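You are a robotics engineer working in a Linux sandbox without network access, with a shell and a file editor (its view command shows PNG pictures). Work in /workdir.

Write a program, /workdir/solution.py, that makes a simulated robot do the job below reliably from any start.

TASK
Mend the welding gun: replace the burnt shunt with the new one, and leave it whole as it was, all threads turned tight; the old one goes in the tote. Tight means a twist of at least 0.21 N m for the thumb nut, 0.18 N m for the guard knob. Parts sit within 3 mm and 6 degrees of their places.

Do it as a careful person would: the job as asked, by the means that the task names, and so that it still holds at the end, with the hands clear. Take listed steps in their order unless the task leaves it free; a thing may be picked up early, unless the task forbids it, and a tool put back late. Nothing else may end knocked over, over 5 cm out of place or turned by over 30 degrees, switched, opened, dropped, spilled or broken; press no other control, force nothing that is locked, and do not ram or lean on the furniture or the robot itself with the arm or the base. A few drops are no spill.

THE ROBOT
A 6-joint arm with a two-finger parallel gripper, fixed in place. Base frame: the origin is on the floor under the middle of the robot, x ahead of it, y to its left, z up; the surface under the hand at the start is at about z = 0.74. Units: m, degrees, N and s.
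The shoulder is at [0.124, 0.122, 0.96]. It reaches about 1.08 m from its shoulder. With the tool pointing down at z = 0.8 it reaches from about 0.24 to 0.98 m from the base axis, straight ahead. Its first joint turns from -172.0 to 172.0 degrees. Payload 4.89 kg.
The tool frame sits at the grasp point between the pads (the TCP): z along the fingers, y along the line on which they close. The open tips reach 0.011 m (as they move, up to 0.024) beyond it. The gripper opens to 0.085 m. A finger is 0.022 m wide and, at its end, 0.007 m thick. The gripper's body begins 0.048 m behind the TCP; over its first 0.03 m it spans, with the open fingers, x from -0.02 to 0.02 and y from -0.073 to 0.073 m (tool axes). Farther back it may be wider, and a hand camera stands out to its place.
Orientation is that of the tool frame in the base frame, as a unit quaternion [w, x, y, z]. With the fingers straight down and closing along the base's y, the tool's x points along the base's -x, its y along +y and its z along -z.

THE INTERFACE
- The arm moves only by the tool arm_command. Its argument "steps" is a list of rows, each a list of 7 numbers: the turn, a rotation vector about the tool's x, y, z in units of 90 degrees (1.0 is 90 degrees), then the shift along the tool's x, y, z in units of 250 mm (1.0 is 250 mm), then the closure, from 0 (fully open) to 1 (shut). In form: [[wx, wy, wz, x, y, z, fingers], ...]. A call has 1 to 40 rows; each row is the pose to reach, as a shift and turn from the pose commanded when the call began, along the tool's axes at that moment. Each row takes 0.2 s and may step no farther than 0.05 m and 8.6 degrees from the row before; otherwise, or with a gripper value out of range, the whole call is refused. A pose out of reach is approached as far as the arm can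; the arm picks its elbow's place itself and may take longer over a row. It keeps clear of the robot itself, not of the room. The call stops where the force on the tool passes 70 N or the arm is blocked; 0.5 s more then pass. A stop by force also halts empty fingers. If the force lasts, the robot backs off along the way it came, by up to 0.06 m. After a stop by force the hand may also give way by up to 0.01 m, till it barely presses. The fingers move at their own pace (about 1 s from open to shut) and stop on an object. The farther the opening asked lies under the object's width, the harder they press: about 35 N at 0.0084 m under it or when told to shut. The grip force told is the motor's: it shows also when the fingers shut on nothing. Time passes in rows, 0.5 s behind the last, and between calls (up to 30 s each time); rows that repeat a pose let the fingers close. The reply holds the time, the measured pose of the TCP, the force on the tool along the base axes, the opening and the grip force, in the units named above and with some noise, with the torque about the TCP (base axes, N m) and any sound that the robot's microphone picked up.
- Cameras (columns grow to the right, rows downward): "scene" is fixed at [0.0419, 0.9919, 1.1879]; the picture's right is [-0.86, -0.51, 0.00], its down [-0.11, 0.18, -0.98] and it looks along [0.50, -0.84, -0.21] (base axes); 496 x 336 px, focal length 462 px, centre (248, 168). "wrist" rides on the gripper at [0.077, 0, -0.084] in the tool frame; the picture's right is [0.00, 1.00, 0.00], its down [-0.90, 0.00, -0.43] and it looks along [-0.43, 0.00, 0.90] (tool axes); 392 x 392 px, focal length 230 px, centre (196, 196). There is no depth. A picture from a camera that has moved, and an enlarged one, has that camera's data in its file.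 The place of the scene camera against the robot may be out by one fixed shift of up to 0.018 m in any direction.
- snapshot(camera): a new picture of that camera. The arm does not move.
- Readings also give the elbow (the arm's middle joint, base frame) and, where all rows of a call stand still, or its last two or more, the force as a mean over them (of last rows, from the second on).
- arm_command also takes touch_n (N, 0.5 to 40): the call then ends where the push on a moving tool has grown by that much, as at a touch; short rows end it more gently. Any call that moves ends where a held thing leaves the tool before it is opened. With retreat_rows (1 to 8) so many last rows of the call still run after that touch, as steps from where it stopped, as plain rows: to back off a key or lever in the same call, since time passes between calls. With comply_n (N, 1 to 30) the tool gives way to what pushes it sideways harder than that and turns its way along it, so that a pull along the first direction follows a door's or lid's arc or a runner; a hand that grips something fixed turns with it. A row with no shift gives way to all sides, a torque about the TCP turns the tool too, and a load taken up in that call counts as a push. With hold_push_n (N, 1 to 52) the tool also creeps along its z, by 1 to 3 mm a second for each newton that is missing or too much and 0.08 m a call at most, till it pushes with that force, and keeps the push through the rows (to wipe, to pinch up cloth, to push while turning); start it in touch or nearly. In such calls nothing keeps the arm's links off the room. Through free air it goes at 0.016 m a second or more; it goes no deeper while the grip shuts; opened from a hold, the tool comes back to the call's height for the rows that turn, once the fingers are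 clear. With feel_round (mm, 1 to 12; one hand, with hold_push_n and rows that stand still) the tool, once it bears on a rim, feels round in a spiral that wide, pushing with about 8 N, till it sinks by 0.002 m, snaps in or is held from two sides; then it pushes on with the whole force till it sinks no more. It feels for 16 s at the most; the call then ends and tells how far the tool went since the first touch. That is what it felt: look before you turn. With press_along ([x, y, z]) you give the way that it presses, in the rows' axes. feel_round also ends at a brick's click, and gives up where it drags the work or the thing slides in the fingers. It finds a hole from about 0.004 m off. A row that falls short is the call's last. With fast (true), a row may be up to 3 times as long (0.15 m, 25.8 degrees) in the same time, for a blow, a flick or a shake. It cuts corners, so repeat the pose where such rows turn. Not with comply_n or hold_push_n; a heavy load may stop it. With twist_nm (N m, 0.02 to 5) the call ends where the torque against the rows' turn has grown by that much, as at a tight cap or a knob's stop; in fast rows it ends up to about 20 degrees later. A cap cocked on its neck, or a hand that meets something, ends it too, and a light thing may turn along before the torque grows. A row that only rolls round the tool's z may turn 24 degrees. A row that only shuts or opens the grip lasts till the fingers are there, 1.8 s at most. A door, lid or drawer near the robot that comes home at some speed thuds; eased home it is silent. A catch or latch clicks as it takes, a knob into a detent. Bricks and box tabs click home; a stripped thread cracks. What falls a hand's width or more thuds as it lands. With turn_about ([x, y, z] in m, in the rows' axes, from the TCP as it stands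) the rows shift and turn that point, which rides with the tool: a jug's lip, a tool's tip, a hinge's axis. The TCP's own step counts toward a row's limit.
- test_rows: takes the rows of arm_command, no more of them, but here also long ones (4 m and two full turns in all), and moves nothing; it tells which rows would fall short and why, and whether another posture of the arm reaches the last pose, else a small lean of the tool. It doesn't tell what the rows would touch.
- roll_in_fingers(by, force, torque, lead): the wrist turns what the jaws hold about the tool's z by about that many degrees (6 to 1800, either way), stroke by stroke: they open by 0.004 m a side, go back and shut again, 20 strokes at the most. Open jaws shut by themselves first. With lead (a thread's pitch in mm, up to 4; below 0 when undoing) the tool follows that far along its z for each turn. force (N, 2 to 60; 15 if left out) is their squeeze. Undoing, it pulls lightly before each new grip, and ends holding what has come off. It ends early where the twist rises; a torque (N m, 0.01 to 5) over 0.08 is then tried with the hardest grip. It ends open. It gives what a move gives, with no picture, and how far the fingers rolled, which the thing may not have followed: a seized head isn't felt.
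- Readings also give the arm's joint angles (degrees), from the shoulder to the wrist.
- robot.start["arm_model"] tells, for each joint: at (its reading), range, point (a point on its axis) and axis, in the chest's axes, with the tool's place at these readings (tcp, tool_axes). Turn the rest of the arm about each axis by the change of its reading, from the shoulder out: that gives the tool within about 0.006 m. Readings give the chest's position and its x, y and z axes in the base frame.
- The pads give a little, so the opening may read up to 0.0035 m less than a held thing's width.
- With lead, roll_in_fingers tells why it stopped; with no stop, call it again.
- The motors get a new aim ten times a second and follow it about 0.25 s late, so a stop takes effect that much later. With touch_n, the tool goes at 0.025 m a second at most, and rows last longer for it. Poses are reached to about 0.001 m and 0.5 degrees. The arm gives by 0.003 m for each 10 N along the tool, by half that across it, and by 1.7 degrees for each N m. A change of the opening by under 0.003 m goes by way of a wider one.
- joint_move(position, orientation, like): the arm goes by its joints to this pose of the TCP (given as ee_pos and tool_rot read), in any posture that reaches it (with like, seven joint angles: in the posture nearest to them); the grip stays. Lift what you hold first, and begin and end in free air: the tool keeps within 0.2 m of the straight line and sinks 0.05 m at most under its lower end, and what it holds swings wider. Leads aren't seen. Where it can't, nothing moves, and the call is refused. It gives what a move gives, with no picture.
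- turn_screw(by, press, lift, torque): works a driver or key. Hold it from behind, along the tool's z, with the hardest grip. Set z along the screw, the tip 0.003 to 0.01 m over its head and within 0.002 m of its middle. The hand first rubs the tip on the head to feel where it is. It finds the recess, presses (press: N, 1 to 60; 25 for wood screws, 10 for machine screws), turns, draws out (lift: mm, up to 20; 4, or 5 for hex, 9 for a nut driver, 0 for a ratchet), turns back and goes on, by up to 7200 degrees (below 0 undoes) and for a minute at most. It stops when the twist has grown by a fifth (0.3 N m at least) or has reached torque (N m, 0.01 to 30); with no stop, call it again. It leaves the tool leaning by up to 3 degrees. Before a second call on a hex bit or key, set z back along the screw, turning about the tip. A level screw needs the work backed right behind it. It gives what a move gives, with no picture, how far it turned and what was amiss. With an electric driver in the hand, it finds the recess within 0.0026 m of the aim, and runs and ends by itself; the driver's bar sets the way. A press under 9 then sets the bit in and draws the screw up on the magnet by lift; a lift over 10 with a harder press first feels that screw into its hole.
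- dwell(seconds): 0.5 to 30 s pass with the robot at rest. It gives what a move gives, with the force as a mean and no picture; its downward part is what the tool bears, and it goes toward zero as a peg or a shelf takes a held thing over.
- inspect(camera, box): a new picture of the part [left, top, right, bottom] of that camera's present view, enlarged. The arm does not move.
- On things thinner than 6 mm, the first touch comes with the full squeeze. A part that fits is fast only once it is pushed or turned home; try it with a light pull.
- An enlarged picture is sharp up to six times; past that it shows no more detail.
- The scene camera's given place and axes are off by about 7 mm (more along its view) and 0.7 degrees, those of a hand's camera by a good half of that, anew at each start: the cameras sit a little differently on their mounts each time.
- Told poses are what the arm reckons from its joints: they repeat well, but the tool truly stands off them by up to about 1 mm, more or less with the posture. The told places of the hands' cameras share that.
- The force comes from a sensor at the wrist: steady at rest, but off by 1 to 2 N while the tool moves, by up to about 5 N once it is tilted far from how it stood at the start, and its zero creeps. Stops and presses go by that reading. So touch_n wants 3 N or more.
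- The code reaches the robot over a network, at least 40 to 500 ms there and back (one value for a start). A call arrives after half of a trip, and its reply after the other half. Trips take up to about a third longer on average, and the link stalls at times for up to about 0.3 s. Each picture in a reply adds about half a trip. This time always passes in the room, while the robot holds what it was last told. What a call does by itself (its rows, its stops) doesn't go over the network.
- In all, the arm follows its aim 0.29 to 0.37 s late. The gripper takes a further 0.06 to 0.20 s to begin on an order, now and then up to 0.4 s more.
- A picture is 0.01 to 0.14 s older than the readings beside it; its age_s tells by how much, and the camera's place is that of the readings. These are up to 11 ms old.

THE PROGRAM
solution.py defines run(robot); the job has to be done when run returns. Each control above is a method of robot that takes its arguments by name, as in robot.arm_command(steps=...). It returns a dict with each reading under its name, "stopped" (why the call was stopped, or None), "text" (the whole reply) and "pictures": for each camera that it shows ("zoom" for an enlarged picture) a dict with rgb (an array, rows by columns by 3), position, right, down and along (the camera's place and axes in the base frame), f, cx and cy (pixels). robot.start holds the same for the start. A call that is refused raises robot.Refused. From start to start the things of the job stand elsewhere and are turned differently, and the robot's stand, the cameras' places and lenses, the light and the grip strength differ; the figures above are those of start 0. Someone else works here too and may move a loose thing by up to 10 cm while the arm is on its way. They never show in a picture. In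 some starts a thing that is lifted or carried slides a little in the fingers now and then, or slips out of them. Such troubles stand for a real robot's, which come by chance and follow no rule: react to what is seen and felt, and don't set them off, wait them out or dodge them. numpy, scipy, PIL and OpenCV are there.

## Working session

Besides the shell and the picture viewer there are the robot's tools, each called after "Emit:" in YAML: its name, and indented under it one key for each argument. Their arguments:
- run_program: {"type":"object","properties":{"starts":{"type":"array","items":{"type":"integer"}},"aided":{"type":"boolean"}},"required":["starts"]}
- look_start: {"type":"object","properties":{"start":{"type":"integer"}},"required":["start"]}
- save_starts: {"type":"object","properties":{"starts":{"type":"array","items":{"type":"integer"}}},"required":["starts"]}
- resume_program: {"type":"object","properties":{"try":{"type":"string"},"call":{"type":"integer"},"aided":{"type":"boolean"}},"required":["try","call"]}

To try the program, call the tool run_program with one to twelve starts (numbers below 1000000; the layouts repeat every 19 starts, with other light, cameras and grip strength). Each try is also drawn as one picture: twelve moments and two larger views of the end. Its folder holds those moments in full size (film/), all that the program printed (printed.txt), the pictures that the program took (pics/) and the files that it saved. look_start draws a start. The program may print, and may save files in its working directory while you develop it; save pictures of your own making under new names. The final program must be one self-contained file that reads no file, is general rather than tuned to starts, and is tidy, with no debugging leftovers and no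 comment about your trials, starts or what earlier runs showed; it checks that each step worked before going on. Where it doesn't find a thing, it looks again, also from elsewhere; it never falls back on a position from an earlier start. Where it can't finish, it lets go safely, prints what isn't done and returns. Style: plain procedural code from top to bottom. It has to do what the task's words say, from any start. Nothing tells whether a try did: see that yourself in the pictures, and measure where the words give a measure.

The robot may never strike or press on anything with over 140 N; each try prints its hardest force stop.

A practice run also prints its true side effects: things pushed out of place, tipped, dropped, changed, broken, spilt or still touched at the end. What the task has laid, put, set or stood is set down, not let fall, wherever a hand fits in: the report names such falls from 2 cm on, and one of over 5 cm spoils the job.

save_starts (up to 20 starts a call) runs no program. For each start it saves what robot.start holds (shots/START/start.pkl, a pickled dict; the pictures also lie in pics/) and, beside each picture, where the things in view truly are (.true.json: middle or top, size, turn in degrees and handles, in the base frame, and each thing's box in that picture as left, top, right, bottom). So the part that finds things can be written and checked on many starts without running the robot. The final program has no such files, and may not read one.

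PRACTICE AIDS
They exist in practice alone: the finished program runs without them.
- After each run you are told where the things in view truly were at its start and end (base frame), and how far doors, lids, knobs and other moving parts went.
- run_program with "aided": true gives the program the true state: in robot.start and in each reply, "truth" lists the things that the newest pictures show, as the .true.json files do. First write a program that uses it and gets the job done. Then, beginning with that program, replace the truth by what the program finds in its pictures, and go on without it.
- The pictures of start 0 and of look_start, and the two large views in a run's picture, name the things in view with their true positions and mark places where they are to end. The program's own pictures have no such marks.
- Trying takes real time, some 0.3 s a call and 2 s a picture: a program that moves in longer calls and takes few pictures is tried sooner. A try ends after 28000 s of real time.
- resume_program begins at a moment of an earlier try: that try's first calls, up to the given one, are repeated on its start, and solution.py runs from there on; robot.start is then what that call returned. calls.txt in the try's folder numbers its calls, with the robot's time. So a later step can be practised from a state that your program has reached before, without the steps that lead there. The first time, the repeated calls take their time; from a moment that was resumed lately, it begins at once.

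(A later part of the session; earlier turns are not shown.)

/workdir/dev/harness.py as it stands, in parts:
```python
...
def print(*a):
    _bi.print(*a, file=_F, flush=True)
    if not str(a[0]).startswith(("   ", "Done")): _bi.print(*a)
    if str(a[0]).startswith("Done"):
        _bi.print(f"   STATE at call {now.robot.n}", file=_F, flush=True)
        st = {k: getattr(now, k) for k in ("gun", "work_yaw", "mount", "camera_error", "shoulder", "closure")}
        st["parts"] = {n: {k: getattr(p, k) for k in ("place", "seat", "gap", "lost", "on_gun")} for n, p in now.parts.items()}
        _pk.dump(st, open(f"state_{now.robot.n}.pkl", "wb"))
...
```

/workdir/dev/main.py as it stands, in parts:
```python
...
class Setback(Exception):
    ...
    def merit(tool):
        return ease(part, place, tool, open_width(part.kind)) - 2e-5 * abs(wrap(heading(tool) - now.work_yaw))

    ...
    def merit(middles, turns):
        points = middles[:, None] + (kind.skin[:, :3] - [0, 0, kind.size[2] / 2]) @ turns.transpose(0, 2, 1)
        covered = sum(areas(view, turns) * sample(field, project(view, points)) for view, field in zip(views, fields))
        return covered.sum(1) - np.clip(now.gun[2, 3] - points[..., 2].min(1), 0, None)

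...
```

```bash
cd /workdir/dev; cat > seatstats.py <<'EOF'
import glob,re,collections,numpy as np
G=collections.defaultdict(list)
for f in sorted(glob.glob('/workdir/runs/03[0-8]*/log.txt')+glob.glob('/workdir/runs/04*/log.txt')):
    gz=None
    for l in open(f):
        m=re.match(r'\s+CAL .* gun \[(.*?)\]',l)
        if m: gz=float(m[1].split()[2])
        m=re.match(r'\s+@(\d+) (.*?) (OK|NONE) r0.006 free=(\w+) score\S+ sup\S+ vis(\S+) merit(\S+) next(\S+) at(\[.*?\]) h\S+ tl(\S+) err(.*)',l)
        if m:
            k=m[2].replace('front ','').replace('rear ','')
            off={'nut':.086,'washer':.076,'knob':.121,'guard':.088,'new shunt':.07}[k]
            err=eval(m[10])
            G[k].append((round((eval(m[8])[2]-gz-off)*1e3,1),round(float(np.hypot(*err[0][:2])),1) if err else -1,float(m[9]),m[3],f.split('/')[-2]+'@'+m[1], round((gz-.74)*1e3,1)))
for k,v in G.items():
    z=np.array([x[0] for x in v]); print(k,len(v),'dz mean %.2f sd %.2f'%(z.mean(),z.std())); s=sorted(v); print('  low',s[:5]); print('  high',s[-4:]); print('  xy',sorted(x[1] for x in v)[-4:],'tilt',sorted(x[2] for x in v)[-4:], 'none',sum(x[3]=='NONE' for x in v))
EOF
python seatstats.py
```

```text
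new shunt 30 dz mean 0.23 sd 0.45
  low [(-0.6, 0.8, 3.9, 'OK', '035_start11@60', -0.5), (-0.5, 0.1, 0.6, 'OK', '037_start32@118', -0.1), (-0.5, 0.8, 0.6, 'OK', '038_start45@127', -0.2), (-0.4, 0.4, 1.6, 'OK', '038_start40@126', -0.1), (-0.4, 0.8, 2.0, 'OK', '040_start57@106', 0.4)]
  high [(0.7, 0.8, 1.3, 'OK', '035_start3@70', -0.1), (0.9, 1.5, 1.2, 'OK', '035_start2@60', -0.1), (0.9, 1.6, 0.9, 'OK', '040_start63@112', 0.1), (1.3, 1.2, 1.3, 'OK', '035_start6@50', -0.1)]
  xy [2.8, 3.2, 330.9, 360.6] tilt [3.9, 4.5, 4.6, 5.0] none 0
washer 60 dz mean -0.38 sd 0.44
  low [(-1.6, 0.8, 0.2, 'OK', '040_start57@158', 0.4), (-1.4, 0.4, 0.6, 'OK', '040_start57@126', 0.4), (-1.4, 0.6, 0.3, 'OK', '038_start37@97', 0.2), (-1.2, 0.5, 0.5, 'OK', '035_start10@89', -0.4), (-1.2, 1.0, 0.8, 'OK', '035_start2@68', -0.1)]
  high [(0.2, 1.0, 0.1, 'OK', '040_start74@133', 0.1), (0.3, 0.1, 0.6, 'OK', '030_start15@40', -0.1), (0.3, 0.3, 0.5, 'OK', '031_start7@49', 0.0), (0.6, 0.2, 0.6, 'OK', '031_start8@78', -0.2)]
  xy [1.5, 1.7, 1.9, 1.9] tilt [0.6, 0.6, 0.7, 0.8] none 0
nut 57 dz mean -1.58 sd 0.31
  low [(-2.6, 1.0, 0.3, 'OK', '040_start57@174', 0.4), (-2.2, 0.9, 0.2, 'OK', '040_start57@166', 0.4), (-2.1, 0.1, 0.4, 'OK', '040_start57@238', 0.4), (-2.0, 0.4, 0.1, 'OK', '038_start40@194', -0.1), (-1.9, 0.8, 0.3, 'OK', '030_start5@60', 0.4)]
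  high [(-1.1, 0.2, 0.7, 'OK', '030_start15@62', -0.1), (-1.1, 0.4, 0.6, 'OK', '030_start15@56', -0.1), (-1.1, 1.1, 0.1, 'OK', '031_start8@92', -0.2), (-0.8, 0.9, 0.8, 'OK', '030_start0@61', -0.1)]
  xy [1.7, 1.8, 1.8, 2.0] tilt [0.7, 0.8, 0.8, 0.8] none 0
guard 24 dz mean -0.44 sd 0.18
  low [(-0.8, 0.5, 0.1, 'OK', '038_start40@201', -0.1), (-0.7, 0.7, 0.1, 'OK', '035_start11@341', -0.5), (-0.7, 1.6, 0.1, 'OK', '038_start37@154', 0.2), (-0.6, 0.6, 0.2, 'OK', '040_start70@240', 0.1), (-0.6, 0.8, 0.1, 'OK', '040_start56@136', -0.4)]
  high [(-0.2, 0.3, 0.1, 'OK', '040_start74@279', 0.1), (-0.2, 0.3, 0.2, 'OK', '040_start63@186', 0.1), (-0.2, 0.4, 0.0, 'OK', '031_start7@76', 0.0), (-0.0, 0.6, 0.0, 'OK', '031_start8@98', -0.2)]
  xy [1.4, 1.4, 1.6, 2.0] tilt [0.2, 0.2, 0.2, 0.4] none 0
knob 22 dz mean -0.77 sd 0.33
  low [(-1.4, 1.3, 0.3, 'OK', '035_start10@128', -0.4), (-1.3, 0.9, 0.3, 'OK', '040_start70@248', 0.1), (-1.2, 1.2, 0.6, 'OK', '030_start0@70', -0.1), (-1.1, 0.1, 0.3, 'OK', '035_start11@349', -0.5), (-1.1, 1.1, 1.0, 'OK', '038_start37@162', 0.2)]
  high [(-0.4, 0.1, 0.5, 'OK', '031_start1@83', -0.4), (-0.3, 0.4, 0.5, 'OK', '030_start5@70', 0.4), (-0.3, 0.6, 0.5, 'OK', '031_start8@105', -0.2), (-0.3, 0.6, 0.6, 'OK', '040_start63@194', 0.1)]
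  xy [1.3, 1.4, 1.7, 2.2] tilt [0.7, 0.7, 0.8, 1.0] none 0
```

```bash
cd /workdir; n=$(grep -n "FETCH front nut" runs/040_start68/log.txt | sed -n 3p | cut -d: -f1); sed -n "$((n)),$((n+26))p" runs/040_start68/log.txt | cut -c1-230; grep CAL runs/040_start68/log.txt; echo; n=$(grep -n "FETCH rear nut merit 0.0016" runs/040_start91/log.txt | sed -n 1p | cut -d: -f1); sed -n "$((n)),$((n+26))p" runs/040_start91/log.txt | cut -c1-230;  grep CAL runs/040_start91/log.txt; grep -v "^   #" runs/040_start91/log.txt | grep -v "^   @\|STATE\|CAL\|HOLD" | cut -c1-190 | head -70
```

```text
   FETCH front nut merit 0.0073 ease 0.0096 tcp [-0.003, 0.303, 0.028] h -120 up [0.0, 0.17, -0.98] w 0.0474 awk 18 stance up [0.53, 0.0, -0.85]
   #302 t687 arm_1  p[0.2297, 0.7243, 1.09] h-134.8 tl0.4 j7 21.1 F[-0.15, -0.16, 0.61] Tz-0.01 o0.0468 
   #303 t690 arm_11  p[0.1871, 0.8079, 1.0892] h-75.3 tl9.9 j7 -36.0 F[-0.4, -0.71, 1.52] Tz0.0 o0.0468 
   #304 t699 arm_40 {'touch_n': 8} p[0.1894, 0.8189, 0.9019] h-75.2 tl9.8 j7 -35.8 F[0.18, -0.08, 1.14] Tz0.0 o0.0468 
   #305 t703 arm_17 {'touch_n': 8} p[0.1901, 0.8229, 0.8281] h-75.7 tl9.9 j7 -35.3 F[-0.17, -0.38, 1.09] Tz-0.01 o0.0468 
   #306 t711 arm_33 {'touch_n': 4} p[0.1795, 0.8205, 0.7682] h-75.2 tl9.9 j7 -35.2 F[-0.13, -0.05, 1.14] Tz-0.01 o0.0468 
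   #307 t713 arm_1  p[0.1799, 0.8205, 0.7683] h-75.2 tl10.3 j7 -35.3 F[-0.2, -0.16, 1.1] Tz-0.01 o0.0284 
   #308 t721 arm_40 {'touch_n': 12} p[0.1795, 0.821, 0.9194] h-75.2 tl10.3 j7 -35.3 F[-0.25, -0.25, -0.07] Tz-0.02 o0.0284 
   LIFT True calls 1 shift [-0.0, 0.0]
   #309 t728 arm_27 {'touch_n': 8} p[0.1752, 0.819, 0.7991] h-75.0 tl2.0 j7 -31.9 F[0.13, -0.36, -0.08] Tz0.0 o0.0284 
   #310 t732 arm_31 {'touch_n': 4} p[0.1753, 0.8195, 0.7688] h-75.0 tl2.0 j7 -31.9 F[-0.2, -0.1, 0.7] Tz0.01 o0.0284 stopped in row 19: TOUCH
   #311 t734 arm_4  p[0.1754, 0.8194, 0.7688] h-75.0 tl2.0 j7 -31.9 F[-0.23, -0.07, 0.63] Tz0.0 o0.0284 
   #312 t735 arm_1  p[0.1753, 0.8194, 0.7688] h-75.1 tl2.0 j7 -31.8 F[0.26, -0.49, 0.49] Tz0.02 o0.0468 
Trying again: the front nut does not stand level yet.
   #313 t737 arm_6  p[0.1752, 0.82, 0.9143] h-75.1 tl2.0 j7 -31.7 F[0.1, -0.67, 0.69] Tz-0.02 o0.0468 
   #314 t740 arm_7  p[0.1755, 0.8204, 1.0898] h-75.0 tl2.1 j7 -31.8 F[-0.36, -1.85, 1.62] Tz0.0 o0.0468 
   #315 t742 arm_3  p[0.175, 0.8194, 1.0906] h-75.1 tl2.4 j7 -31.7 F[0.11, -0.28, 0.26] Tz0.0 o0.0468 
   #316 t744 arm_10  p[0.1278, 0.8323, 1.0899] h-135.0 tl0.3 j7 31.0 F[-0.01, -0.43, 0.45] Tz0.0 o0.0468 
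   #317 t746 arm_3  p[0.1278, 0.8322, 1.09] h-134.8 tl0.3 j7 30.9 F[0.27, -0.54, 0.41] Tz-0.01 o0.0468 
   #319 t748 arm_3  p[0.1299, 0.8231, 1.0901] h-134.8 tl0.2 j7 30.7 F[0.13, -0.14, 0.36] Tz0.01 o0.0468 
   #321 t750 arm_5  p[0.2332, 0.8169, 1.0898] h-135.0 tl0.4 j7 23.7 F[0.08, -0.96, 0.73] Tz0.0 o0.0468 
   #322 t751 arm_3  p[0.233, 0.8164, 1.0902] h-135.0 tl0.3 j7 23.7 F[0.16, -0.31, 0.1] Tz0.0 o0.0468 
   #324 t754 arm_5  p[0.2294, 0.7244, 1.0903] h-135.0 tl0.0 j7 21.4 F[0.19, -0.93, 0.22] Tz-0.01 o0.0468 
   POINTS front nut [] TRUE [([-0.004, 0.305, 0.012], 101, 42), ([0.065, 0.0, 0.095], 0, 0)]
   #326 t757 arm_8  p[0.1396, 0.9148, 1.09] h-135.3 tl23.6 j7 33.2 F[-0.14, -0.52, 0.32] Tz0.05 o0.0468 
   #327 t759 arm_6  p[0.1418, 0.9426, 0.9603] h-134.9 tl24.2 j7 32.8 F[-0.3, -0.39, -0.34] Tz0.03 o0.0468 
   #329 t761 arm_6  p[0.1495, 0.7932, 0.9603] h-134.8 tl0.1 j7 28.7 F[-0.5, -1.18, 0.0] Tz0.0 o0.0468 
   CAL [ 5.5  0.9 -5.9] [0.04 0.21 0.5 ] gun [0.3964 0.608  0.7401] 45.02 ([0.4, -0.0, 0.1], 0.0, 0)

   FETCH rear nut merit 0.0016 ease 0.0097 tcp [0.029, 0.263, 0.027] h -60 up [0.26, -0.0, -0.97] w 0.0474 awk 61 stance up [0.87, 0.0, -0.5]
   #1028 t1991 arm_1  p[0.7802, 0.2563, 1.0891] h-134.9 tl0.2 j7 -35.6 F[-0.8, 0.41, 0.59] Tz0.02 o0.0475 hardest press of base, trunk or arm so far: 78 N | stops so far: 2
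   #1029 t1994 arm_12  p[0.7231, 0.3525, 1.0884] h165.1 tl15.0 j7 29.3 F[-0.78, 0.91, 1.31] Tz0.01 o0.0475 hardest press of base, trunk or arm so far: 78 N | stops so far: 2
   #1030 t2003 arm_40 {'touch_n': 8} p[0.7227, 0.352, 0.901] h164.9 tl15.2 j7 29.4 F[-0.75, 1.03, 1.3] Tz0.06 o0.0475 hardest press of base, trunk or arm so far: 78 N | stops so far: 2
   #1031 t2008 arm_18 {'touch_n': 8} p[0.724, 0.3523, 0.8253] h164.9 tl14.7 j7 29.5 F[-0.66, 0.84, 1.36] Tz0.02 o0.0475 hardest press of base, trunk or arm so far: 78 N | stops so far: 2
   #1032 t2015 arm_32 {'touch_n': 4} p[0.7232, 0.3526, 0.7657] h164.9 tl15.2 j7 29.4 F[-0.93, 0.75, 1.25] Tz0.01 o0.0475 hardest press of base, trunk or arm so far: 78 N | stops so far: 2
   #1033 t2016 arm_1  p[0.7233, 0.3526, 0.7657] h164.9 tl15.2 j7 29.4 F[-1.03, 0.89, 1.41] Tz0.02 o0.0297 hardest press of base, trunk or arm so far: 78 N | stops so far: 2
   #1034 t2025 arm_40 {'touch_n': 12} p[0.7232, 0.353, 0.9173] h164.9 tl15.2 j7 29.5 F[-1.03, 0.84, 0.42] Tz0.01 o0.0297 hardest press of base, trunk or arm so far: 78 N | stops so far: 2
   LIFT True calls 1 shift [-0.0, 0.0]
   #1035 t2031 arm_27 {'touch_n': 8} p[0.7292, 0.3512, 0.7925] h165.1 tl29.9 j7 24.7 F[-0.5, 1.54, 1.44] Tz0.1 o0.0297 hardest press of base, trunk or arm so far: 78 N | stops so far: 2
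   #1036 t2035 arm_30 {'touch_n': 4} p[0.7296, 0.3519, 0.7658] h165.1 tl29.9 j7 24.7 F[-0.2, 1.9, 2.4] Tz0.12 o0.0297 hardest press of base, trunk or arm so far: 78 N | stops so far: 2 | stopped in row 16: TOUCH
   #1037 t2037 arm_4  p[0.7295, 0.3519, 0.7658] h165.1 tl29.9 j7 24.7 F[-0.47, 1.61, 2.16] Tz0.1 o0.0297 hardest press of base, trunk or arm so far: 78 N | stops so far: 2
   #1038 t2038 arm_1  p[0.7295, 0.3519, 0.7658] h165.1 tl29.9 j7 24.7 F[-0.67, 1.62, 2.07] Tz0.1 o0.0469 hardest press of base, trunk or arm so far: 78 N | stops so far: 2
   #1039 t2040 arm_11  p[0.7163, 0.3459, 1.0641] h165.1 tl29.8 j7 24.6 F[-0.5, 1.6, 1.9] Tz0.12 o0.0469 out of reach, approached as far as the arm can: row 9 (row 9: joint 3 at its end (1 is at the shoulder); short by 0.025 m and 
   #1040 t2042 arm_3  p[0.7154, 0.3453, 1.068] h165.1 tl29.6 j7 24.6 F[-0.3, 1.6, 1.9] Tz0.09 o0.0469 out of reach, approached as far as the arm can: row 1 (row 1: joint 3 at its end (1 is at the shoulder); short by 0.021 m and 0.
   #1041 t2042 arm_3  p[0.7144, 0.3456, 1.0708] h165.2 tl29.6 j7 24.7 F[0.1, 1.7, 2.0] Tz0.11 o0.0469 out of reach, approached as far as the arm can: row 1 (row 1: joint 3 at its end (1 is at the shoulder); short by 0.018 m and 1.
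   #1042 t2046 arm_14  p[0.6885, 0.4616, 1.0892] h-135.3 tl0.3 j7 -18.3 F[-0.6, 0.45, 0.23] Tz0.01 o0.0469 hardest press of base, trunk or arm so far: 78 N | stops so far: 2
   #1043 t2047 arm_3  p[0.6874, 0.4616, 1.0883] h-134.8 tl0.5 j7 -18.7 F[-1.12, 0.58, 0.2] Tz0.01 o0.0469 hardest press of base, trunk or arm so far: 78 N | stops so far: 2
   #1045 t2049 arm_5  p[0.6799, 0.355, 1.0892] h-135.3 tl0.3 j7 -25.8 F[-1.08, -0.37, 0.37] Tz0.01 o0.0469 hardest press of base, trunk or arm so far: 78 N | stops so far: 2
   #1046 t2051 arm_3  p[0.681, 0.3558, 1.0887] h-134.8 tl0.5 j7 -26.1 F[-1.34, 0.32, 0.56] Tz0.02 o0.0469 hardest press of base, trunk or arm so far: 78 N | stops so far: 2
   #1048 t2053 arm_5  p[0.7859, 0.3621, 1.0896] h-134.8 tl0.3 j7 -28.2 F[-0.85, 0.25, 1.07] Tz0.01 o0.0469 hardest press of base, trunk or arm so far: 78 N | stops so far: 2
   #1049 t2054 arm_3  p[0.7867, 0.3626, 1.0883] h-135.2 tl0.2 j7 -27.8 F[-1.13, 0.14, 0.47] Tz0.03 o0.0469 hardest press of base, trunk or arm so far: 78 N | stops so far: 2
   #1051 t2056 arm_5  p[0.7795, 0.2554, 1.0892] h-135.2 tl0.1 j7 -35.4 F[-1.14, -0.22, 0.13] Tz0.02 o0.0469 hardest press of base, trunk or arm so far: 78 N | stops so far: 2
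   #1052 t2057 arm_3  p[0.78, 0.2566, 1.0883] h-135.2 tl0.1 j7 -35.4 F[-0.9, 0.23, 0.36] Tz0.03 o0.0469 hardest press of base, trunk or arm so far: 78 N | stops so far: 2
   POINTS rear nut [] TRUE [([0.029, 0.262, 0.015], -60, 90)]
   #1054 t2060 arm_8  p[0.6868, 0.472, 1.088] h-134.7 tl0.1 j7 -18.2 F[-1.3, 0.66, 0.49] Tz0.01 o0.0469 hardest press of base, trunk or arm so far: 78 N | stops so far: 2
   #1055 t2062 arm_6  p[0.6884, 0.4717, 0.9582] h-135.2 tl0.1 j7 -17.7 F[-0.93, 0.35, 0.19] Tz0.03 o0.0469 hardest press of base, trunk or arm so far: 78 N | stops so far: 2
   CAL [0.5 0.4 4.7] [ 0.38  0.   -0.17] gun [0.5585 0.5589 0.7388] -135.02 ([-0.5, -0.1, -1.2], -0.0, 0)
Done: find the gun, the tote and the new shunt.
Done: take off the knob.
Done: take off the guard.
Done: take off the front nut.
Done: take off the rear nut.
DROP front washer at [-0.097  0.186  0.105]
Trying again: the front washer was let go on purpose.
   POINTS front washer [[-0.076, 0.1, 0.078], [-0.101, 0.125, 0.008]] TRUE [([-0.083, 0.096, 0.086], -8, 1)]
   EXAM front washer @36 1.08 ([-0.082, 0.095, 0.083], [0.0, 0.0, -0.0]) from [-0.076, 0.1, 0.078]
   LOCATE front washer ([-0.082, 0.095, 0.083], [0.0, 0.0, -0.0]) TRUE [([-0.083, 0.096, 0.086], -8, 1)] t 647.6
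Trying again: the fingers met something beside the front washer.
   POINTS front washer [[0.094, 0.055, 0.085]] TRUE [([-0.083, 0.096, 0.086], -8, 1)]
   EXAM front washer @48 0.78 ([0.094, 0.079, 0.081], [83.0, 0.0, -91.0]) from [0.094, 0.055, 0.085]
   EXAM front washer @51 1.08 ([-0.082, 0.095, 0.087], [0.0, 0.0, -0.0]) from [-0.084, 0.096, 0.083]
   LOCATE front washer ([-0.082, 0.095, 0.087], [0.0, 0.0, -0.0]) TRUE [([-0.083, 0.096, 0.086], -8, 1)] t 731.4
Done: take off the front washer.
Done: take off the rear washer.
Done: lay the burnt shunt in the tote.
Done: fit the new shunt.
DROP rear washer at [0.064 0.    0.107]
Trying again: the rear washer was let go on purpose.
   POINTS rear washer [[0.067, 0.052, 0.078], [0.046, 0.08, 0.008], [0.046, 0.023, 0.015]] TRUE [([-0.111, 0.261, 0.006], 20, 0), ([0.066, 0.054, 0.086], -92, 90)]
   EXAM rear washer @87 1.0 ([0.067, 0.054, 0.085], [88.0, 0.0, -2.0]) from [0.067, 0.052, 0.078]
   LOCATE rear washer ([0.067, 0.054, 0.085], [88.0, 0.0, -2.0]) TRUE [([-0.111, 0.261, 0.006], 20, 0), ([0.066, 0.054, 0.086], -92, 90)] t 1082.8
   FETCH rear washer merit -0.009 ease -0.0005 tcp [0.065, 0.062, 0.102] h -106 up [0.68, -0.26, -0.68] w 0.049 awk 25 stance up [-0.59, 0.0, -0.81]
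   POINTS rear washer [[0.077, 0.055, 0.078], [0.06, 0.023, 0.015]] TRUE [([-0.111, 0.261, 0.006], 20, 0), ([0.08, 0.054, 0.086], -90, 90)]
   EXAM rear washer @98 1.02 ([0.08, 0.054, 0.085], [88.0, 0.0, 0.0]) from [0.077, 0.055, 0.078]
   LOCATE rear washer ([0.08, 0.054, 0.085], [88.0, 0.0, 0.0]) TRUE [([-0.111, 0.261, 0.006], 20, 0), ([0.08, 0.054, 0.086], -90, 90)] t 1178.5
   FETCH rear washer merit -0.0098 ease -0.0052 tcp [0.08, 0.059, 0.097] h 90 up [-0.47, -0.0, -0.88] w 0.049 awk 31 stance up [0.79, 0.0, -0.62]
   LIFT True calls 1 shift [-0.001, 0.001]
   POINTS rear washer [[0.028, 0.265, 0.008], [0.038, 0.19, 0.106], [0.035, 0.229, 0.043]] TRUE [([-0.111, 0.261, 0.006], 20, 0), ([0.026, 0.266, 0.006], 83, 180)]
   EXAM rear washer @109 1.11 ([0.026, 0.266, 0.005], [0.0, 0.0, -0.0]) from [0.028, 0.265, 0.008]
   LOCATE rear washer ([0.026, 0.266, 0.005], [0.0, 0.0, -0.0]) TRUE [([-0.111, 0.261, 0.006], 20, 0), ([0.026, 0.266, 0.006], 83, 180)] t 1282.6
DROP rear washer at [0.054 0.076 0.15 ]
Trying again: the rear washer was let go on purpose.
   POINTS rear washer [[0.054, 0.139, 0.092], [0.025, 0.161, 0.008], [0.054, 0.182, 0.029]] TRUE [([-0.111, 0.261, 0.006], 20, 0), ([0.055, 0.14, 0.094], 91, 180)]
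   EXAM rear washer @121 1.1 ([0.054, 0.14, 0.093], [0.0, 0.0, -0.0]) from [0.054, 0.139, 0.092]
   LOCATE rear washer ([0.054, 0.14, 0.093], [0.0, 0.0, -0.0]) TRUE [([-0.111, 0.261, 0.006], 20, 0), ([0.055, 0.14, 0.094], 91, 180)] t 1371.6
DROP rear washer at [0.062 0.035 0.15 ]
Trying again: the rear washer was let go on purpose.
   POINTS rear washer [[0.057, 0.094, 0.085], [0.025, 0.112, 0.008], [0.05, 0.136, 0.008], [0.039, 0.062, 0.022]] TRUE [([-0.111, 0.261, 0.006], 20, 0), ([0.058, 0.091, 0.094], 81, 180)]
   EXAM rear washer @133 1.09 ([0.058, 0.091, 0.093], [0.0, 0.0, -0.0]) from [0.057, 0.094, 0.085]
   LOCATE rear washer ([0.058, 0.091, 0.093], [0.0, 0.0, -0.0]) TRUE [([-0.111, 0.261, 0.006], 20, 0), ([0.058, 0.091, 0.094], 81, 180)] t 1446.7
Done: fit the rear washer.
Done: fit the front washer.
DROP rear nut at [-0.03   0.421  0.112]
Trying again: the rear nut was let go on purpose.
   POINTS rear nut [[-0.06, 0.382, 0.008], [-0.042, 0.35, 0.057]] TRUE [([-0.061, 0.384, 0.01], 119, 180)]
   EXAM rear nut @161 0.77 ([-0.061, 0.383, 0.009], [180.0, 0.0, -143.0]) from [-0.06, 0.382, 0.008]
   LOCATE rear nut ([-0.061, 0.383, 0.009], [180.0, 0.0, -143.0]) TRUE [([-0.061, 0.384, 0.01], 119, 180)] t 1653.5
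   FETCH rear nut merit -0.0081 ease 0.0095 tcp [-0.058, 0.39, 0.023] h -112 up [0.87, 0.01, -0.5] w 0.0474 awk 97 stance up [-0.59, 0.0, -0.81]
Trying again: the hand met something on its way.
   POINTS rear nut [[-0.06, 0.382, 0.008], [-0.038, 0.347, 0.057]] TRUE [([-0.061, 0.384, 0.01], 119, 180)]
   EXAM rear nut @172 0.77 ([-0.061, 0.383, 0.009], [179.0, -0.0, -155.0]) from [-0.06, 0.382, 0.008]
   LOCATE rear nut ([-0.061, 0.383, 0.009], [179.0, -0.0, -155.0]) TRUE [([-0.061, 0.384, 0.01], 119, 180)] t 1731.3
   FETCH rear nut merit -0.0116 ease 0.01 tcp [-0.061, 0.383, 0.025] h -35 up [0.0, -0.0, -1.0] w 0.0474 awk 135 stance up [0.86, 0.14, -0.5]
   LIFT True calls 2 shift [-0.0, -0.001]
Trying again: the rear nut found no level place to stand.
   POINTS rear nut [[0.029, 0.26, 0.008]] TRUE [([0.028, 0.263, 0.01], 142, 180)]
   EXAM rear nut @183 1.14 ([0.029, 0.262, 0.009], [179.0, 0.0, -21.0]) from [0.029, 0.26, 0.008]
   LOCATE rear nut ([0.029, 0.262, 0.009], [179.0, 0.0, -21.0]) TRUE [([0.028, 0.263, 0.01], 142, 180)] t 1849.0
   FETCH rear nut merit -0.011 ease 0.0098 tcp [0.027, 0.265, 0.026] h -66 up [0.71, 0.01, -0.71] w 0.0474 awk 111 stance up [-0.59, 0.0, -0.81]
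   LIFT True calls 2 shift [-0.0, 0.0]
   POINTS rear nut [] TRUE [([0.029, 0.263, 0.015], -60, 90)]
   EXAM rear nut @194 1.08 ([0.03, 0.263, 0.015], [91.0, 0.0, 30.0]) from [0.029, 0.262, 0.009]
   LOCATE rear nut ([0.03, 0.263, 0.015], [91.0, 0.0, 30.0]) TRUE [([0.029, 0.263, 0.015], -60, 90)] t 1966.4
   FETCH rear nut merit 0.0016 ease 0.0097 tcp [0.029, 0.263, 0.027] h -60 up [0.26, -0.0, -0.97] w 0.0474 awk 61 stance up [0.87, 0.0, -0.5]
   LIFT True calls 1 shift [-0.0, 0.0]
   POINTS rear nut [] TRUE [([0.029, 0.262, 0.015], -60, 90)]
   EXAM rear nut @205 1.07 ([0.029, 0.262, 0.015], [91.0, 0.0, 30.0]) from [0.03, 0.263, 0.015]
```

```bash
cd /workdir; for k in 1 2; do n=$(grep -n "Trying again: the rear nut slipped" runs/040_start91/log.txt | sed -n ${k}p | cut -d: -f1); sed -n "$((n-12)),$((n))p" runs/040_start91/log.txt | cut -c1-150; echo; done; n=$(grep -n "Stopped" runs/040_start91/log.txt | cut -d: -f1); sed -n "$((n-14)),$((n))p" runs/040_start91/log.txt | cut -c1-150; grep -n "hardest press" runs/040_start91/log.txt | head -3 | cut -c1-300; cat dev/parktest.py
```

```text
   #1123 t2195 arm_3  p[0.7796, 0.257, 1.0888] h-135.1 tl0.1 j7 -35.3 F[-1.12, 0.19, 0.29] Tz0.02 o0.0469 hardest press of base, trunk or arm so far: 
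   FETCH rear nut merit 0.0016 ease 0.0097 tcp [0.029, 0.261, 0.026] h -60 up [0.26, 0.0, -0.97] w 0.0474 awk 61 stance up [0.87, 0.0, -0.5]
   #1125 t2196 arm_1  p[0.7795, 0.257, 1.0889] h-135.1 tl0.1 j7 -35.3 F[-1.07, 0.23, 0.45] Tz0.02 o0.0469 hardest press of base, trunk or arm so far: 
   #1126 t2200 arm_12  p[0.7229, 0.3543, 1.0893] h165.2 tl14.9 j7 29.4 F[-0.77, 0.9, 1.62] Tz0.03 o0.0469 hardest press of base, trunk or arm so far: 
   #1127 t2208 arm_40 {'touch_n': 8} p[0.7226, 0.3542, 0.9] h164.7 tl14.9 j7 29.8 F[-0.59, 0.75, 1.83] Tz0.02 o0.0469 hardest press of base, trunk or 
   #1128 t2213 arm_17 {'touch_n': 8} p[0.7223, 0.3535, 0.8247] h165.0 tl15.4 j7 29.4 F[-0.58, 0.75, 1.4] Tz0.05 o0.0469 hardest press of base, trunk o
   #1129 t2220 arm_32 {'touch_n': 4} p[0.7228, 0.3532, 0.7657] h164.7 tl14.9 j7 29.8 F[-0.66, 0.71, 1.65] Tz0.05 o0.0469 hardest press of base, trunk 
   #1130 t2221 arm_1  p[0.7229, 0.3533, 0.7658] h164.7 tl14.9 j7 29.8 F[-0.6, 0.78, 1.61] Tz0.02 o0.0297 hardest press of base, trunk or arm so far: 7
   #1131 t2225 arm_40 {'touch_n': 12} p[0.7233, 0.3531, 0.8121] h164.7 tl14.9 j7 29.7 F[-0.6, 0.7, 1.6] Tz0.02 o0.0 hardest press of base, trunk or ar
   #1132 t2226 arm_4  p[0.7233, 0.3531, 0.812] h164.7 tl14.9 j7 29.7 F[-0.47, 0.56, 1.59] Tz0.02 o0.0 hardest press of base, trunk or arm so far: 78 N
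   #1133 t2228 arm_1  p[0.7233, 0.3531, 0.812] h164.7 tl14.9 j7 29.7 F[-0.56, 0.64, 1.59] Tz0.02 o0.0469 hardest press of base, trunk or arm so far: 7
   #1134 t2229 arm_3  p[0.7246, 0.3529, 0.8147] h164.7 tl14.9 j7 29.7 F[-0.47, 0.61, 1.45] Tz0.02 o0.0469 hardest press of base, trunk or arm so far: 
Trying again: the rear nut slipped out of the fingers.

   #1173 t2300 arm_24 {'touch_n': 8} p[0.7362, 0.3528, 0.7889] h-135.0 tl0.1 j7 -27.5 F[-0.95, 0.19, 0.63] Tz0.03 o0.0469 hardest press of base, trunk
   @234 rear nut OK r0.012 free=False score0.98 sup1.00 vis1.00 merit1.98 next0.74 at[0.7363, 0.3525, 0.7388] h-135.0 tl0.0 err([0.3, 0.5, -1.2], 41.0
   #1175 t2301 arm_3  p[0.7364, 0.3527, 0.789] h-135.0 tl0.3 j7 -27.6 F[-1.2, 0.17, 0.64] Tz0.02 o0.0469 hardest press of base, trunk or arm so far: 7
   #1176 t2305 arm_14 {'touch_n': 4} p[0.7364, 0.3527, 0.7654] h-135.0 tl0.2 j7 -27.5 F[-0.83, 0.12, 0.88] Tz0.04 o0.0469 hardest press of base, trunk
   #1177 t2307 arm_1  p[0.7364, 0.3527, 0.7655] h-135.0 tl0.2 j7 -27.5 F[-0.85, -0.05, 1.02] Tz0.02 o0.0297 hardest press of base, trunk or arm so far
   #1178 t2308 arm_1  p[0.7364, 0.3527, 0.7655] h-135.0 tl0.2 j7 -27.5 F[-0.78, -0.01, 0.97] Tz0.02 o0.0469 hardest press of base, trunk or arm so far
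   #1179 t2309 arm_2  p[0.7364, 0.3527, 0.7655] h-120.1 tl0.1 j7 -42.5 F[-1.4, 0.2, 0.2] Tz0.03 o0.0469 hardest press of base, trunk or arm so far: 78
   #1180 t2311 arm_1  p[0.7364, 0.3527, 0.7656] h-120.1 tl0.1 j7 -42.5 F[-1.29, 0.43, 0.5] Tz0.03 o0.0287 hardest press of base, trunk or arm so far: 
   #1181 t2313 arm_6  p[0.7362, 0.352, 0.915] h-120.1 tl0.1 j7 -42.5 F[-1.7, -0.29, 1.5] Tz0.02 o0.0 hardest press of base, trunk or arm so far: 78 N 
   #1182 t2315 arm_4  p[0.7363, 0.352, 0.9149] h-120.1 tl0.1 j7 -42.5 F[-0.78, 0.2, 0.29] Tz0.02 o0.0 hardest press of base, trunk or arm so far: 78 N
   #1183 t2316 arm_1  p[0.7363, 0.352, 0.9149] h-120.1 tl0.1 j7 -42.5 F[-0.71, 0.3, 0.29] Tz0.01 o0.0469 hardest press of base, trunk or arm so far: 7
   #1184 t2318 arm_3  p[0.7363, 0.3523, 0.9179] h-120.1 tl0.1 j7 -42.5 F[-1.0, 0.16, 0.29] Tz0.01 o0.0469 hardest press of base, trunk or arm so far: 
Trying again: the rear nut slipped out of the fingers.

   #1362 t2667 arm_6  p[0.2684, 0.7504, 1.0891] h-135.2 tl0.1 j7 19.9 F[-1.15, -0.15, 1.16] Tz0.02 o0.0469 hardest press of base, trunk or arm so far:
   #1363 t2669 arm_8  p[0.1838, 0.7504, 1.0892] h-104.9 tl14.8 j7 -4.2 F[-1.99, -0.28, 1.98] Tz0.09 o0.0469 hardest press of base, trunk or arm so far
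   #1364 t2671 arm_4  p[0.1133, 0.7397, 1.0885] h-104.8 tl15.0 j7 0.3 F[-2.0, 0.5, 1.22] Tz0.09 o0.0469 hardest press of base, trunk or arm so far: 78
   #1365 t2680 arm_40 {'touch_n': 8} p[0.1129, 0.7405, 0.901] h-105.1 tl15.0 j7 0.5 F[-2.04, 0.32, 1.44] Tz0.1 o0.0469 hardest press of base, trunk or
   #1366 t2684 arm_18 {'touch_n': 8} p[0.1134, 0.7404, 0.8256] h-105.1 tl15.0 j7 0.5 F[-1.86, 0.42, 1.39] Tz0.1 o0.0469 hardest press of base, trunk o
   #1367 t2691 arm_32 {'touch_n': 4} p[0.113, 0.7402, 0.7655] h-105.3 tl15.1 j7 0.8 F[-1.7, 0.31, 1.61] Tz0.09 o0.0469 hardest press of base, trunk or
   #1368 t2693 arm_1  p[0.113, 0.7402, 0.7657] h-105.3 tl15.1 j7 0.8 F[-1.76, 0.24, 1.88] Tz0.1 o0.029 hardest press of base, trunk or arm so far: 78 
   #1369 t2702 arm_40 {'touch_n': 12} p[0.1132, 0.7397, 0.9145] h-105.3 tl15.1 j7 0.7 F[-1.96, -0.06, 0.65] Tz0.08 o0.029 hardest press of base, trunk
   #1370 t2703 arm_3 {'touch_n': 12} p[0.1134, 0.7397, 0.918] h-105.3 tl15.1 j7 0.7 F[-1.95, 0.0, 0.5] Tz0.07 o0.029 hardest press of base, trunk or a
   LIFT True calls 2 shift [0.0, -0.0]
   #1371 t2705 arm_5  p[0.1947, 0.812, 0.9179] h-105.2 tl15.1 j7 -3.1 F[-1.99, -0.05, 2.91] Tz0.1 o0.0 heard: thud | hardest press of base, trunk or a
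   #1372 t2706 arm_4  p[0.1948, 0.812, 0.918] h-105.2 tl15.1 j7 -3.1 F[-2.19, 0.24, 1.52] Tz0.1 o0.0 hardest press of base, trunk or arm so far: 78 N 
   #1373 t2708 arm_1  p[0.1948, 0.812, 0.9179] h-105.2 tl15.1 j7 -3.1 F[-2.16, 0.23, 1.56] Tz0.11 o0.0469 hardest press of base, trunk or arm so far: 
   #1374 t2709 arm_3  p[0.1949, 0.813, 0.9206] h-105.3 tl15.1 j7 -3.1 F[-2.02, 0.18, 1.36] Tz0.08 o0.0469 hardest press of base, trunk or arm so far: 
Stopped: the rear nut slipped out of the fingers. Not done: fit the rear nut; fit the front nut; fit the guard; fit the knob.
807:   #879 t1696 arm_18 {'touch_n': 8} p[0.8717, 0.3185, 0.8633] h113.9 tl58.5 j7 50.9 F[1.5, 2.3, -2.4] Tz0.26 o0.0469 the upper arm leant on something, up to 77 N | hardest press of base, trunk or arm so far: 75 N | stops so far: 1 | stopped in row 14: the arm was blocked (upper arm on something 
809:   #880 t1698 arm_4  p[0.8716, 0.3179, 0.9156] h114.0 tl58.4 j7 50.8 F[1.74, 2.25, -1.37] Tz0.35 o0.0469 the upper arm leant on something, up to 28 N | hardest press of base, trunk or arm so far: 75 N | stops so far: 1
810:   #881 t1699 arm_7  p[0.8518, 0.3115, 1.0272] h113.8 tl58.2 j7 51.0 F[1.7, 2.2, -2.1] Tz0.28 o0.0469 out of reach, approached as far as the arm can: row 4 (row 4: joint 3 at its end (1 is at the shoulder); short by 0.024 m and 0.0 degrees) | the upper arm leant on something, up to 24 N | hardes
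from off import *
import json,time
for s in range(19):
    setup()
    st=pickle.load(open(f'/workdir/shots/{s}/start.pkl','rb'))
    now.shoulder=np.add(st["chest position"], st["arm_model"]["point"][0])
    T={}
    for c in ('scene','wrist'):
        j=json.load(open(f'/workdir/shots/{s}/pics/000_{c}.true.json'))
        for t in (j if isinstance(j,list) else j['things']): T[t['name']]=t
    g=T.get('shunt guard')
    set_gun(pose(*g['centre'][:2],0.74,g['yaw']+90))
    P=now.parts
    P['new shunt'].place=pose(*T['new shunt']['centre'][:2],0.74,T['new shunt']['yaw']+90); P['new shunt'].on_gun=False
    t=T.get('tote'); P['tote'].place=pose(*t.get('centre',t.get('top'))[:2],0.74,t['yaw']) if t else now.gun@pose(0.1,-0.35,0,90); P['tote'].on_gun=False
    out=[]; t0=time.time()
    for n in ["knob", "guard", "front nut", "rear nut", "front washer"]:
        P[n].place=free_spot(P[n]); P[n].on_gun=False; out.append(np.round((inv(now.gun)@P[n].place)[:2,3],2).tolist())
    h=hand_pose(P['new shunt'],P['new shunt'].place,NEW_SHUNT.hold)
    print(s,out,round(time.time()-t0,1),'shunt room',round(clearance(apply(h,hand_points(0.06)),('new shunt',),FIXTURES[1:]),3))
```

```bash
cd /workdir; grep -v "^   #" runs/040_start65/log.txt | grep -v "^   @\|STATE\|CAL\|HOLD" | cut -c1-190 | head -30;  n=$(grep -n "FETCH rear nut" runs/040_start67/log.txt | cut -d: -f1); for k in $n; do sed -n "$((k)),$((k+9))p" runs/040_start67/log.txt | grep "FETCH\|touch_n': 4\|TOUCH\|stopped" | cut -c1-210; done; grep CAL runs/040_start67/log.txt; grep DROP runs/040_start67/log.txt
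```

```text
Done: find the gun, the tote and the new shunt.
Done: take off the knob.
Done: take off the guard.
DROP front nut at [-0.071  0.269  0.11 ]
Trying again: the front nut was let go on purpose.
   POINTS front nut [[-0.07, 0.252, 0.008], [-0.074, 0.213, 0.071], [-0.091, 0.174, 0.099]] TRUE [([-0.069, 0.252, 0.009], 8, 0)]
   EXAM front nut @26 1.21 ([-0.068, 0.253, 0.009], [0.0, 0.0, -180.0]) from [-0.07, 0.252, 0.008]
   LOCATE front nut ([-0.068, 0.253, 0.009], [0.0, 0.0, -180.0]) TRUE [([-0.069, 0.252, 0.009], 8, 0)] t 436.5
Done: take off the front nut.
DROP rear nut at [0.014 0.059 0.15 ]
Trying again: the rear nut was let go on purpose.
   POINTS rear nut [[-0.009, 0.026, 0.008], [-0.045, 0.068, 0.12], [-0.027, 0.107, 0.106]] TRUE [([-0.008, 0.022, 0.024], 46, 90)]
   EXAM rear nut @43 0.58 ([-0.008, 0.022, 0.024], [90.0, 0.0, -44.0]) from [-0.009, 0.026, 0.008]
   EXAM rear nut @46 0.31 ([-0.023, 0.07, 0.11], [102.0, 0.0, 168.0]) from [-0.045, 0.068, 0.12]
   EXAM rear nut @49 0.27 ([-0.018, 0.079, 0.109], [108.0, 0.0, 177.0]) from [-0.027, 0.107, 0.106]
   EXAM rear nut @52 0.0 ([0.066, 0.0, 0.076], [5.0, 0.0, -71.0]) from [0.065, 0.0, 0.095]
   POINTS rear nut [] TRUE []
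   POINTS rear nut [[0.143, -0.265, 0.008]] TRUE []
   EXAM rear nut @59 0.25 ([0.144, -0.296, 0.034], [109.0, 0.0, -115.0]) from [0.143, -0.265, 0.008]
   POINTS rear nut [[0.023, -0.293, 0.057], [0.055, -0.205, 0.071], [0.027, -0.183, 0.099], [0.087, -0.229, 0.036]] TRUE [([-0.07, 0.3, 0.009], 54, 0)]
   EXAM rear nut @66 0.44 ([0.013, -0.301, 0.017], [69.0, 0.0, -83.0]) from [0.023, -0.293, 0.057]
   EXAM rear nut @69 0.25 ([0.016, -0.187, 0.072], [57.0, 0.0, -179.0]) from [0.055, -0.205, 0.071]
   EXAM rear nut @72 0.33 ([-0.01, -0.186, 0.072], [61.0, 0.0, -179.0]) from [0.027, -0.183, 0.099]
   EXAM rear nut @75 0.23 ([0.086, -0.184, 0.038], [84.0, 0.0, 72.0]) from [0.087, -0.229, 0.036]
   POINTS rear nut [[-0.088, 0.204, 0.015]] TRUE [([-0.07, 0.3, 0.009], 54, 0), ([-0.008, 0.022, 0.024], 46, 90)]
   EXAM rear nut @82 0.21 ([-0.094, 0.179, 0.007], [91.0, 0.0, -91.0]) from [-0.088, 0.204, 0.015]
   POINTS rear nut [[-0.319, 0.511, 0.008], [0.095, 0.224, 0.008]] TRUE [([-0.07, 0.3, 0.009], 54, 0), ([-0.008, 0.022, 0.024], 46, 90)]
   EXAM rear nut @89 0.02 ([-0.319, 0.534, 0.008], [73.0, 0.0, -27.0]) from [-0.319, 0.511, 0.008]
   EXAM rear nut @92 0.26 ([0.128, 0.252, 0.043], [41.0, 0.0, 9.0]) from [0.095, 0.224, 0.008]
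   POINTS rear nut [[0.188, -0.699, 0.015], [-0.152, -0.706, 0.015]] TRUE []
   FETCH rear nut merit -0.0178 ease -0.0122 tcp [0.039, -0.068, 0.036] h 60 up [0.71, 0.0, -0.71] w 0.0474 awk 19 stance up [0.59, 0.0, -0.81]
   #278 t592 arm_15 {'touch_n': 8} p[0.4816, -0.5799, 0.8574] h15.3 tl45.0 j7 84.1 F[-0.4, -2.8, -2.2] Tz0.02 o0.0472 stopped in row 11: TOUCH
   FETCH rear nut merit -0.0176 ease -0.0125 tcp [0.038, -0.069, 0.037] h -120 up [-0.24, 0.0, -0.97] w 0.0474 awk 11 stance up [-0.07, 0.0, -1.0]
   #319 t665 arm_15 {'touch_n': 8} p[0.4805, -0.5795, 0.8695] h-165.0 tl13.8 j7 -84.4 F[1.0, -1.7, -0.5] Tz0.03 o0.0475 stopped in row 9: TOUCH
   FETCH rear nut merit -0.0193 ease -0.0159 tcp [0.039, -0.054, 0.035] h -60 up [0.0, 0.0, -1.0] w 0.0474 awk 10 stance up [0.0, 0.0, -1.0]
   #360 t741 arm_32 {'touch_n': 4} p[0.492, -0.5692, 0.8149] h-105.0 tl0.1 j7 -138.6 F[0.2, 0.0, 1.3] Tz0.05 o0.0475 stopped in row 12: TOUCH
   FETCH rear nut merit -0.0264 ease -0.0241 tcp [0.045, -0.063, 0.037] h 135 up [0.26, 0.0, -0.97] w 0.0474 awk 12 stance up [0.07, 0.0, -1.0]
   #404 t827 arm_32 {'touch_n': 4} p[0.4904, -0.5793, 0.7931] h90.1 tl14.9 j7 23.0 F[-0.4, 0.6, 1.7] Tz0.07 o0.0475 stopped in row 25: TOUCH
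   FETCH rear nut merit -0.0277 ease -0.0212 tcp [0.037, -0.064, 0.034] h 30 up [0.87, 0.0, -0.5] w 0.0474 awk 23 stance up [0.79, 0.0, -0.62]
   #446 t905 arm_16 {'touch_n': 8} p[0.4841, -0.5738, 0.873] h-15.5 tl59.9 j7 132.2 F[0.1, 1.0, 0.1] Tz-0.08 o0.0475 stopped in row 9: TOUCH
   FETCH rear nut merit -0.0284 ease -0.0271 tcp [0.043, -0.06, 0.035] h -90 up [0.0, 0.0, -1.0] w 0.0474 awk 10 stance up [0.0, 0.0, -1.0]
   #483 t976 arm_16 {'touch_n': 8} p[0.4903, -0.5762, 0.8525] h-135.0 tl0.3 j7 -109.0 F[-0.5, -1.3, 0.9] Tz0.15 o0.0475 stopped in row 13: TOUCH
   FETCH rear nut merit -0.0288 ease -0.0265 tcp [0.043, -0.064, 0.037] h 90 up [0.26, 0.0, -0.97] w 0.0474 awk 12 stance up [0.07, 0.0, -1.0]
   #517 t1045 arm_32 {'touch_n': 4} p[0.4878, -0.5779, 0.7984] h44.9 tl15.1 j7 65.3 F[-0.8, 0.6, 1.2] Tz0.05 o0.0475 stopped in row 22: TOUCH
   FETCH rear nut merit -0.044 ease -0.0388 tcp [0.034, -0.063, 0.037] h -165 up [-0.24, 0.0, -0.97] w 0.0474 awk 11 stance up [-0.07, 0.0, -1.0]
   #561 t1126 arm_33 {'touch_n': 4} p[0.4821, -0.5717, 0.8303] h150.1 tl14.0 j7 -36.7 F[-0.7, -0.2, 0.6] Tz0.07 o0.0475 stopped in row 6: TOUCH
   FETCH rear nut merit -0.0468 ease -0.0448 tcp [0.04, -0.06, 0.037] h 165 up [-0.24, 0.0, -0.97] w 0.0474 awk 11 stance up [-0.07, 0.0, -1.0]
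   #604 t1206 arm_33 {'touch_n': 4} p[0.488, -0.5737, 0.8008] h120.0 tl14.1 j7 -4.4 F[-0.2, 0.0, 0.4] Tz0.05 o0.0475 stopped in row 21: TOUCH
   FETCH rear nut merit -0.0472 ease -0.0459 tcp [0.043, -0.06, 0.035] h 0 up [0.0, 0.0, -1.0] w 0.0474 awk 10 stance up [0.0, 0.0, -1.0]
   #645 t1287 arm_33 {'touch_n': 4} p[0.4897, -0.5757, 0.8024] h-44.8 tl0.2 j7 160.7 F[0.4, -0.1, 1.0] Tz0.06 o0.0479 stopped in row 19: TOUCH
   FETCH rear nut merit -0.0489 ease -0.0455 tcp [0.039, -0.054, 0.035] h -60 up [0.0, 0.0, -1.0] w 0.0474 awk 10 stance up [0.0, 0.0, -1.0]
   #686 t1366 arm_33 {'touch_n': 4} p[0.4923, -0.5692, 0.8135] h-105.0 tl0.3 j7 -138.7 F[-0.4, 0.4, 0.9] Tz0.07 o0.0475 stopped in row 13: TOUCH
   FETCH rear nut merit -0.0505 ease -0.0429 tcp [0.051, -0.052, 0.038] h -135 up [0.5, 0.0, -0.87] w 0.0474 awk 15 stance up [0.34, 0.0, -0.94]
   #729 t1446 arm_32 {'touch_n': 4} p[0.5027, -0.575, 0.8177] h179.8 tl30.1 j7 -51.0 F[3.0, -0.7, 1.2] Tz0.0 o0.0475 stopped in row 13: TOUCH
   CAL [-1.6 -0.8  2.5] [-0.25 -0.06 -0.25] gun [ 0.5025 -0.5027  0.7403] -45.01 ([0.5, -0.7, 0.3], -0.0, 0)
DROP rear nut at [ 0.033 -0.089  0.15 ]
```

```bash
cd /workdir; for d in runs/0[1-4]*; do f=$d/log.txt; [ -f $f ] || f=$d/printed.txt; c=$(grep -c "slipped out" $f 2>/dev/null); [ "${c:-0}" -gt 0 ] && { echo "$d: $(grep "slipped out" $f | sed 's/Trying again: the //; s/ slipped out of the fingers.*//' | tr '\n' ';')"; }; done; ls runs | wc -l; ls runs | cut -d_ -f1 | uniq -c | tail -22
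```

```text
runs/015_start0: front washer;
runs/016_start0: front washer;rear washer;
runs/020_start0: rear washer;
runs/025_start0: SETBACK the rear washer;
runs/029_start15: front washer;front washer;
runs/030_start0: new shunt;
runs/030_start15: front washer;
runs/030_start5: guard;
runs/031_start8: front washer;
runs/035_start11: rear washer;guard;
runs/035_start13: knob;
runs/035_start3: rear nut;front washer;front washer;front nut;
runs/035_start6: front nut;
runs/036_start19: front nut;front nut;natural the guard;front nut;
runs/036_start20: natural the front nut;
runs/036_start21: guard;
runs/036_start24: new shunt;
runs/036_start26: new shunt;
runs/036_start30: guard;
runs/037_start35: burnt shunt;new shunt;knob;knob;
runs/038_start37: burnt shunt;front nut;
runs/038_start38: guard;
runs/038_start39: new shunt;new shunt;front nut;front nut;
runs/038_start41: new shunt;
runs/038_start45: front nut;
runs/039_start47: front nut;
runs/040_start57: front nut;front nut;
runs/040_start58: front washer;
runs/040_start74: rear nut;rear nut;
runs/040_start91: rear nut;rear nut;Stopped: the rear nut;
107
      1 019
      1 020
      1 021
      1 022
      1 023
      1 024
      1 025
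      1 026
      1 027
      1 028
      4 029
      4 030
      4 031
      1 032
      1 033
      1 034
      8 035
     12 036
      6 037
     10 038
     10 039
     10 040
```

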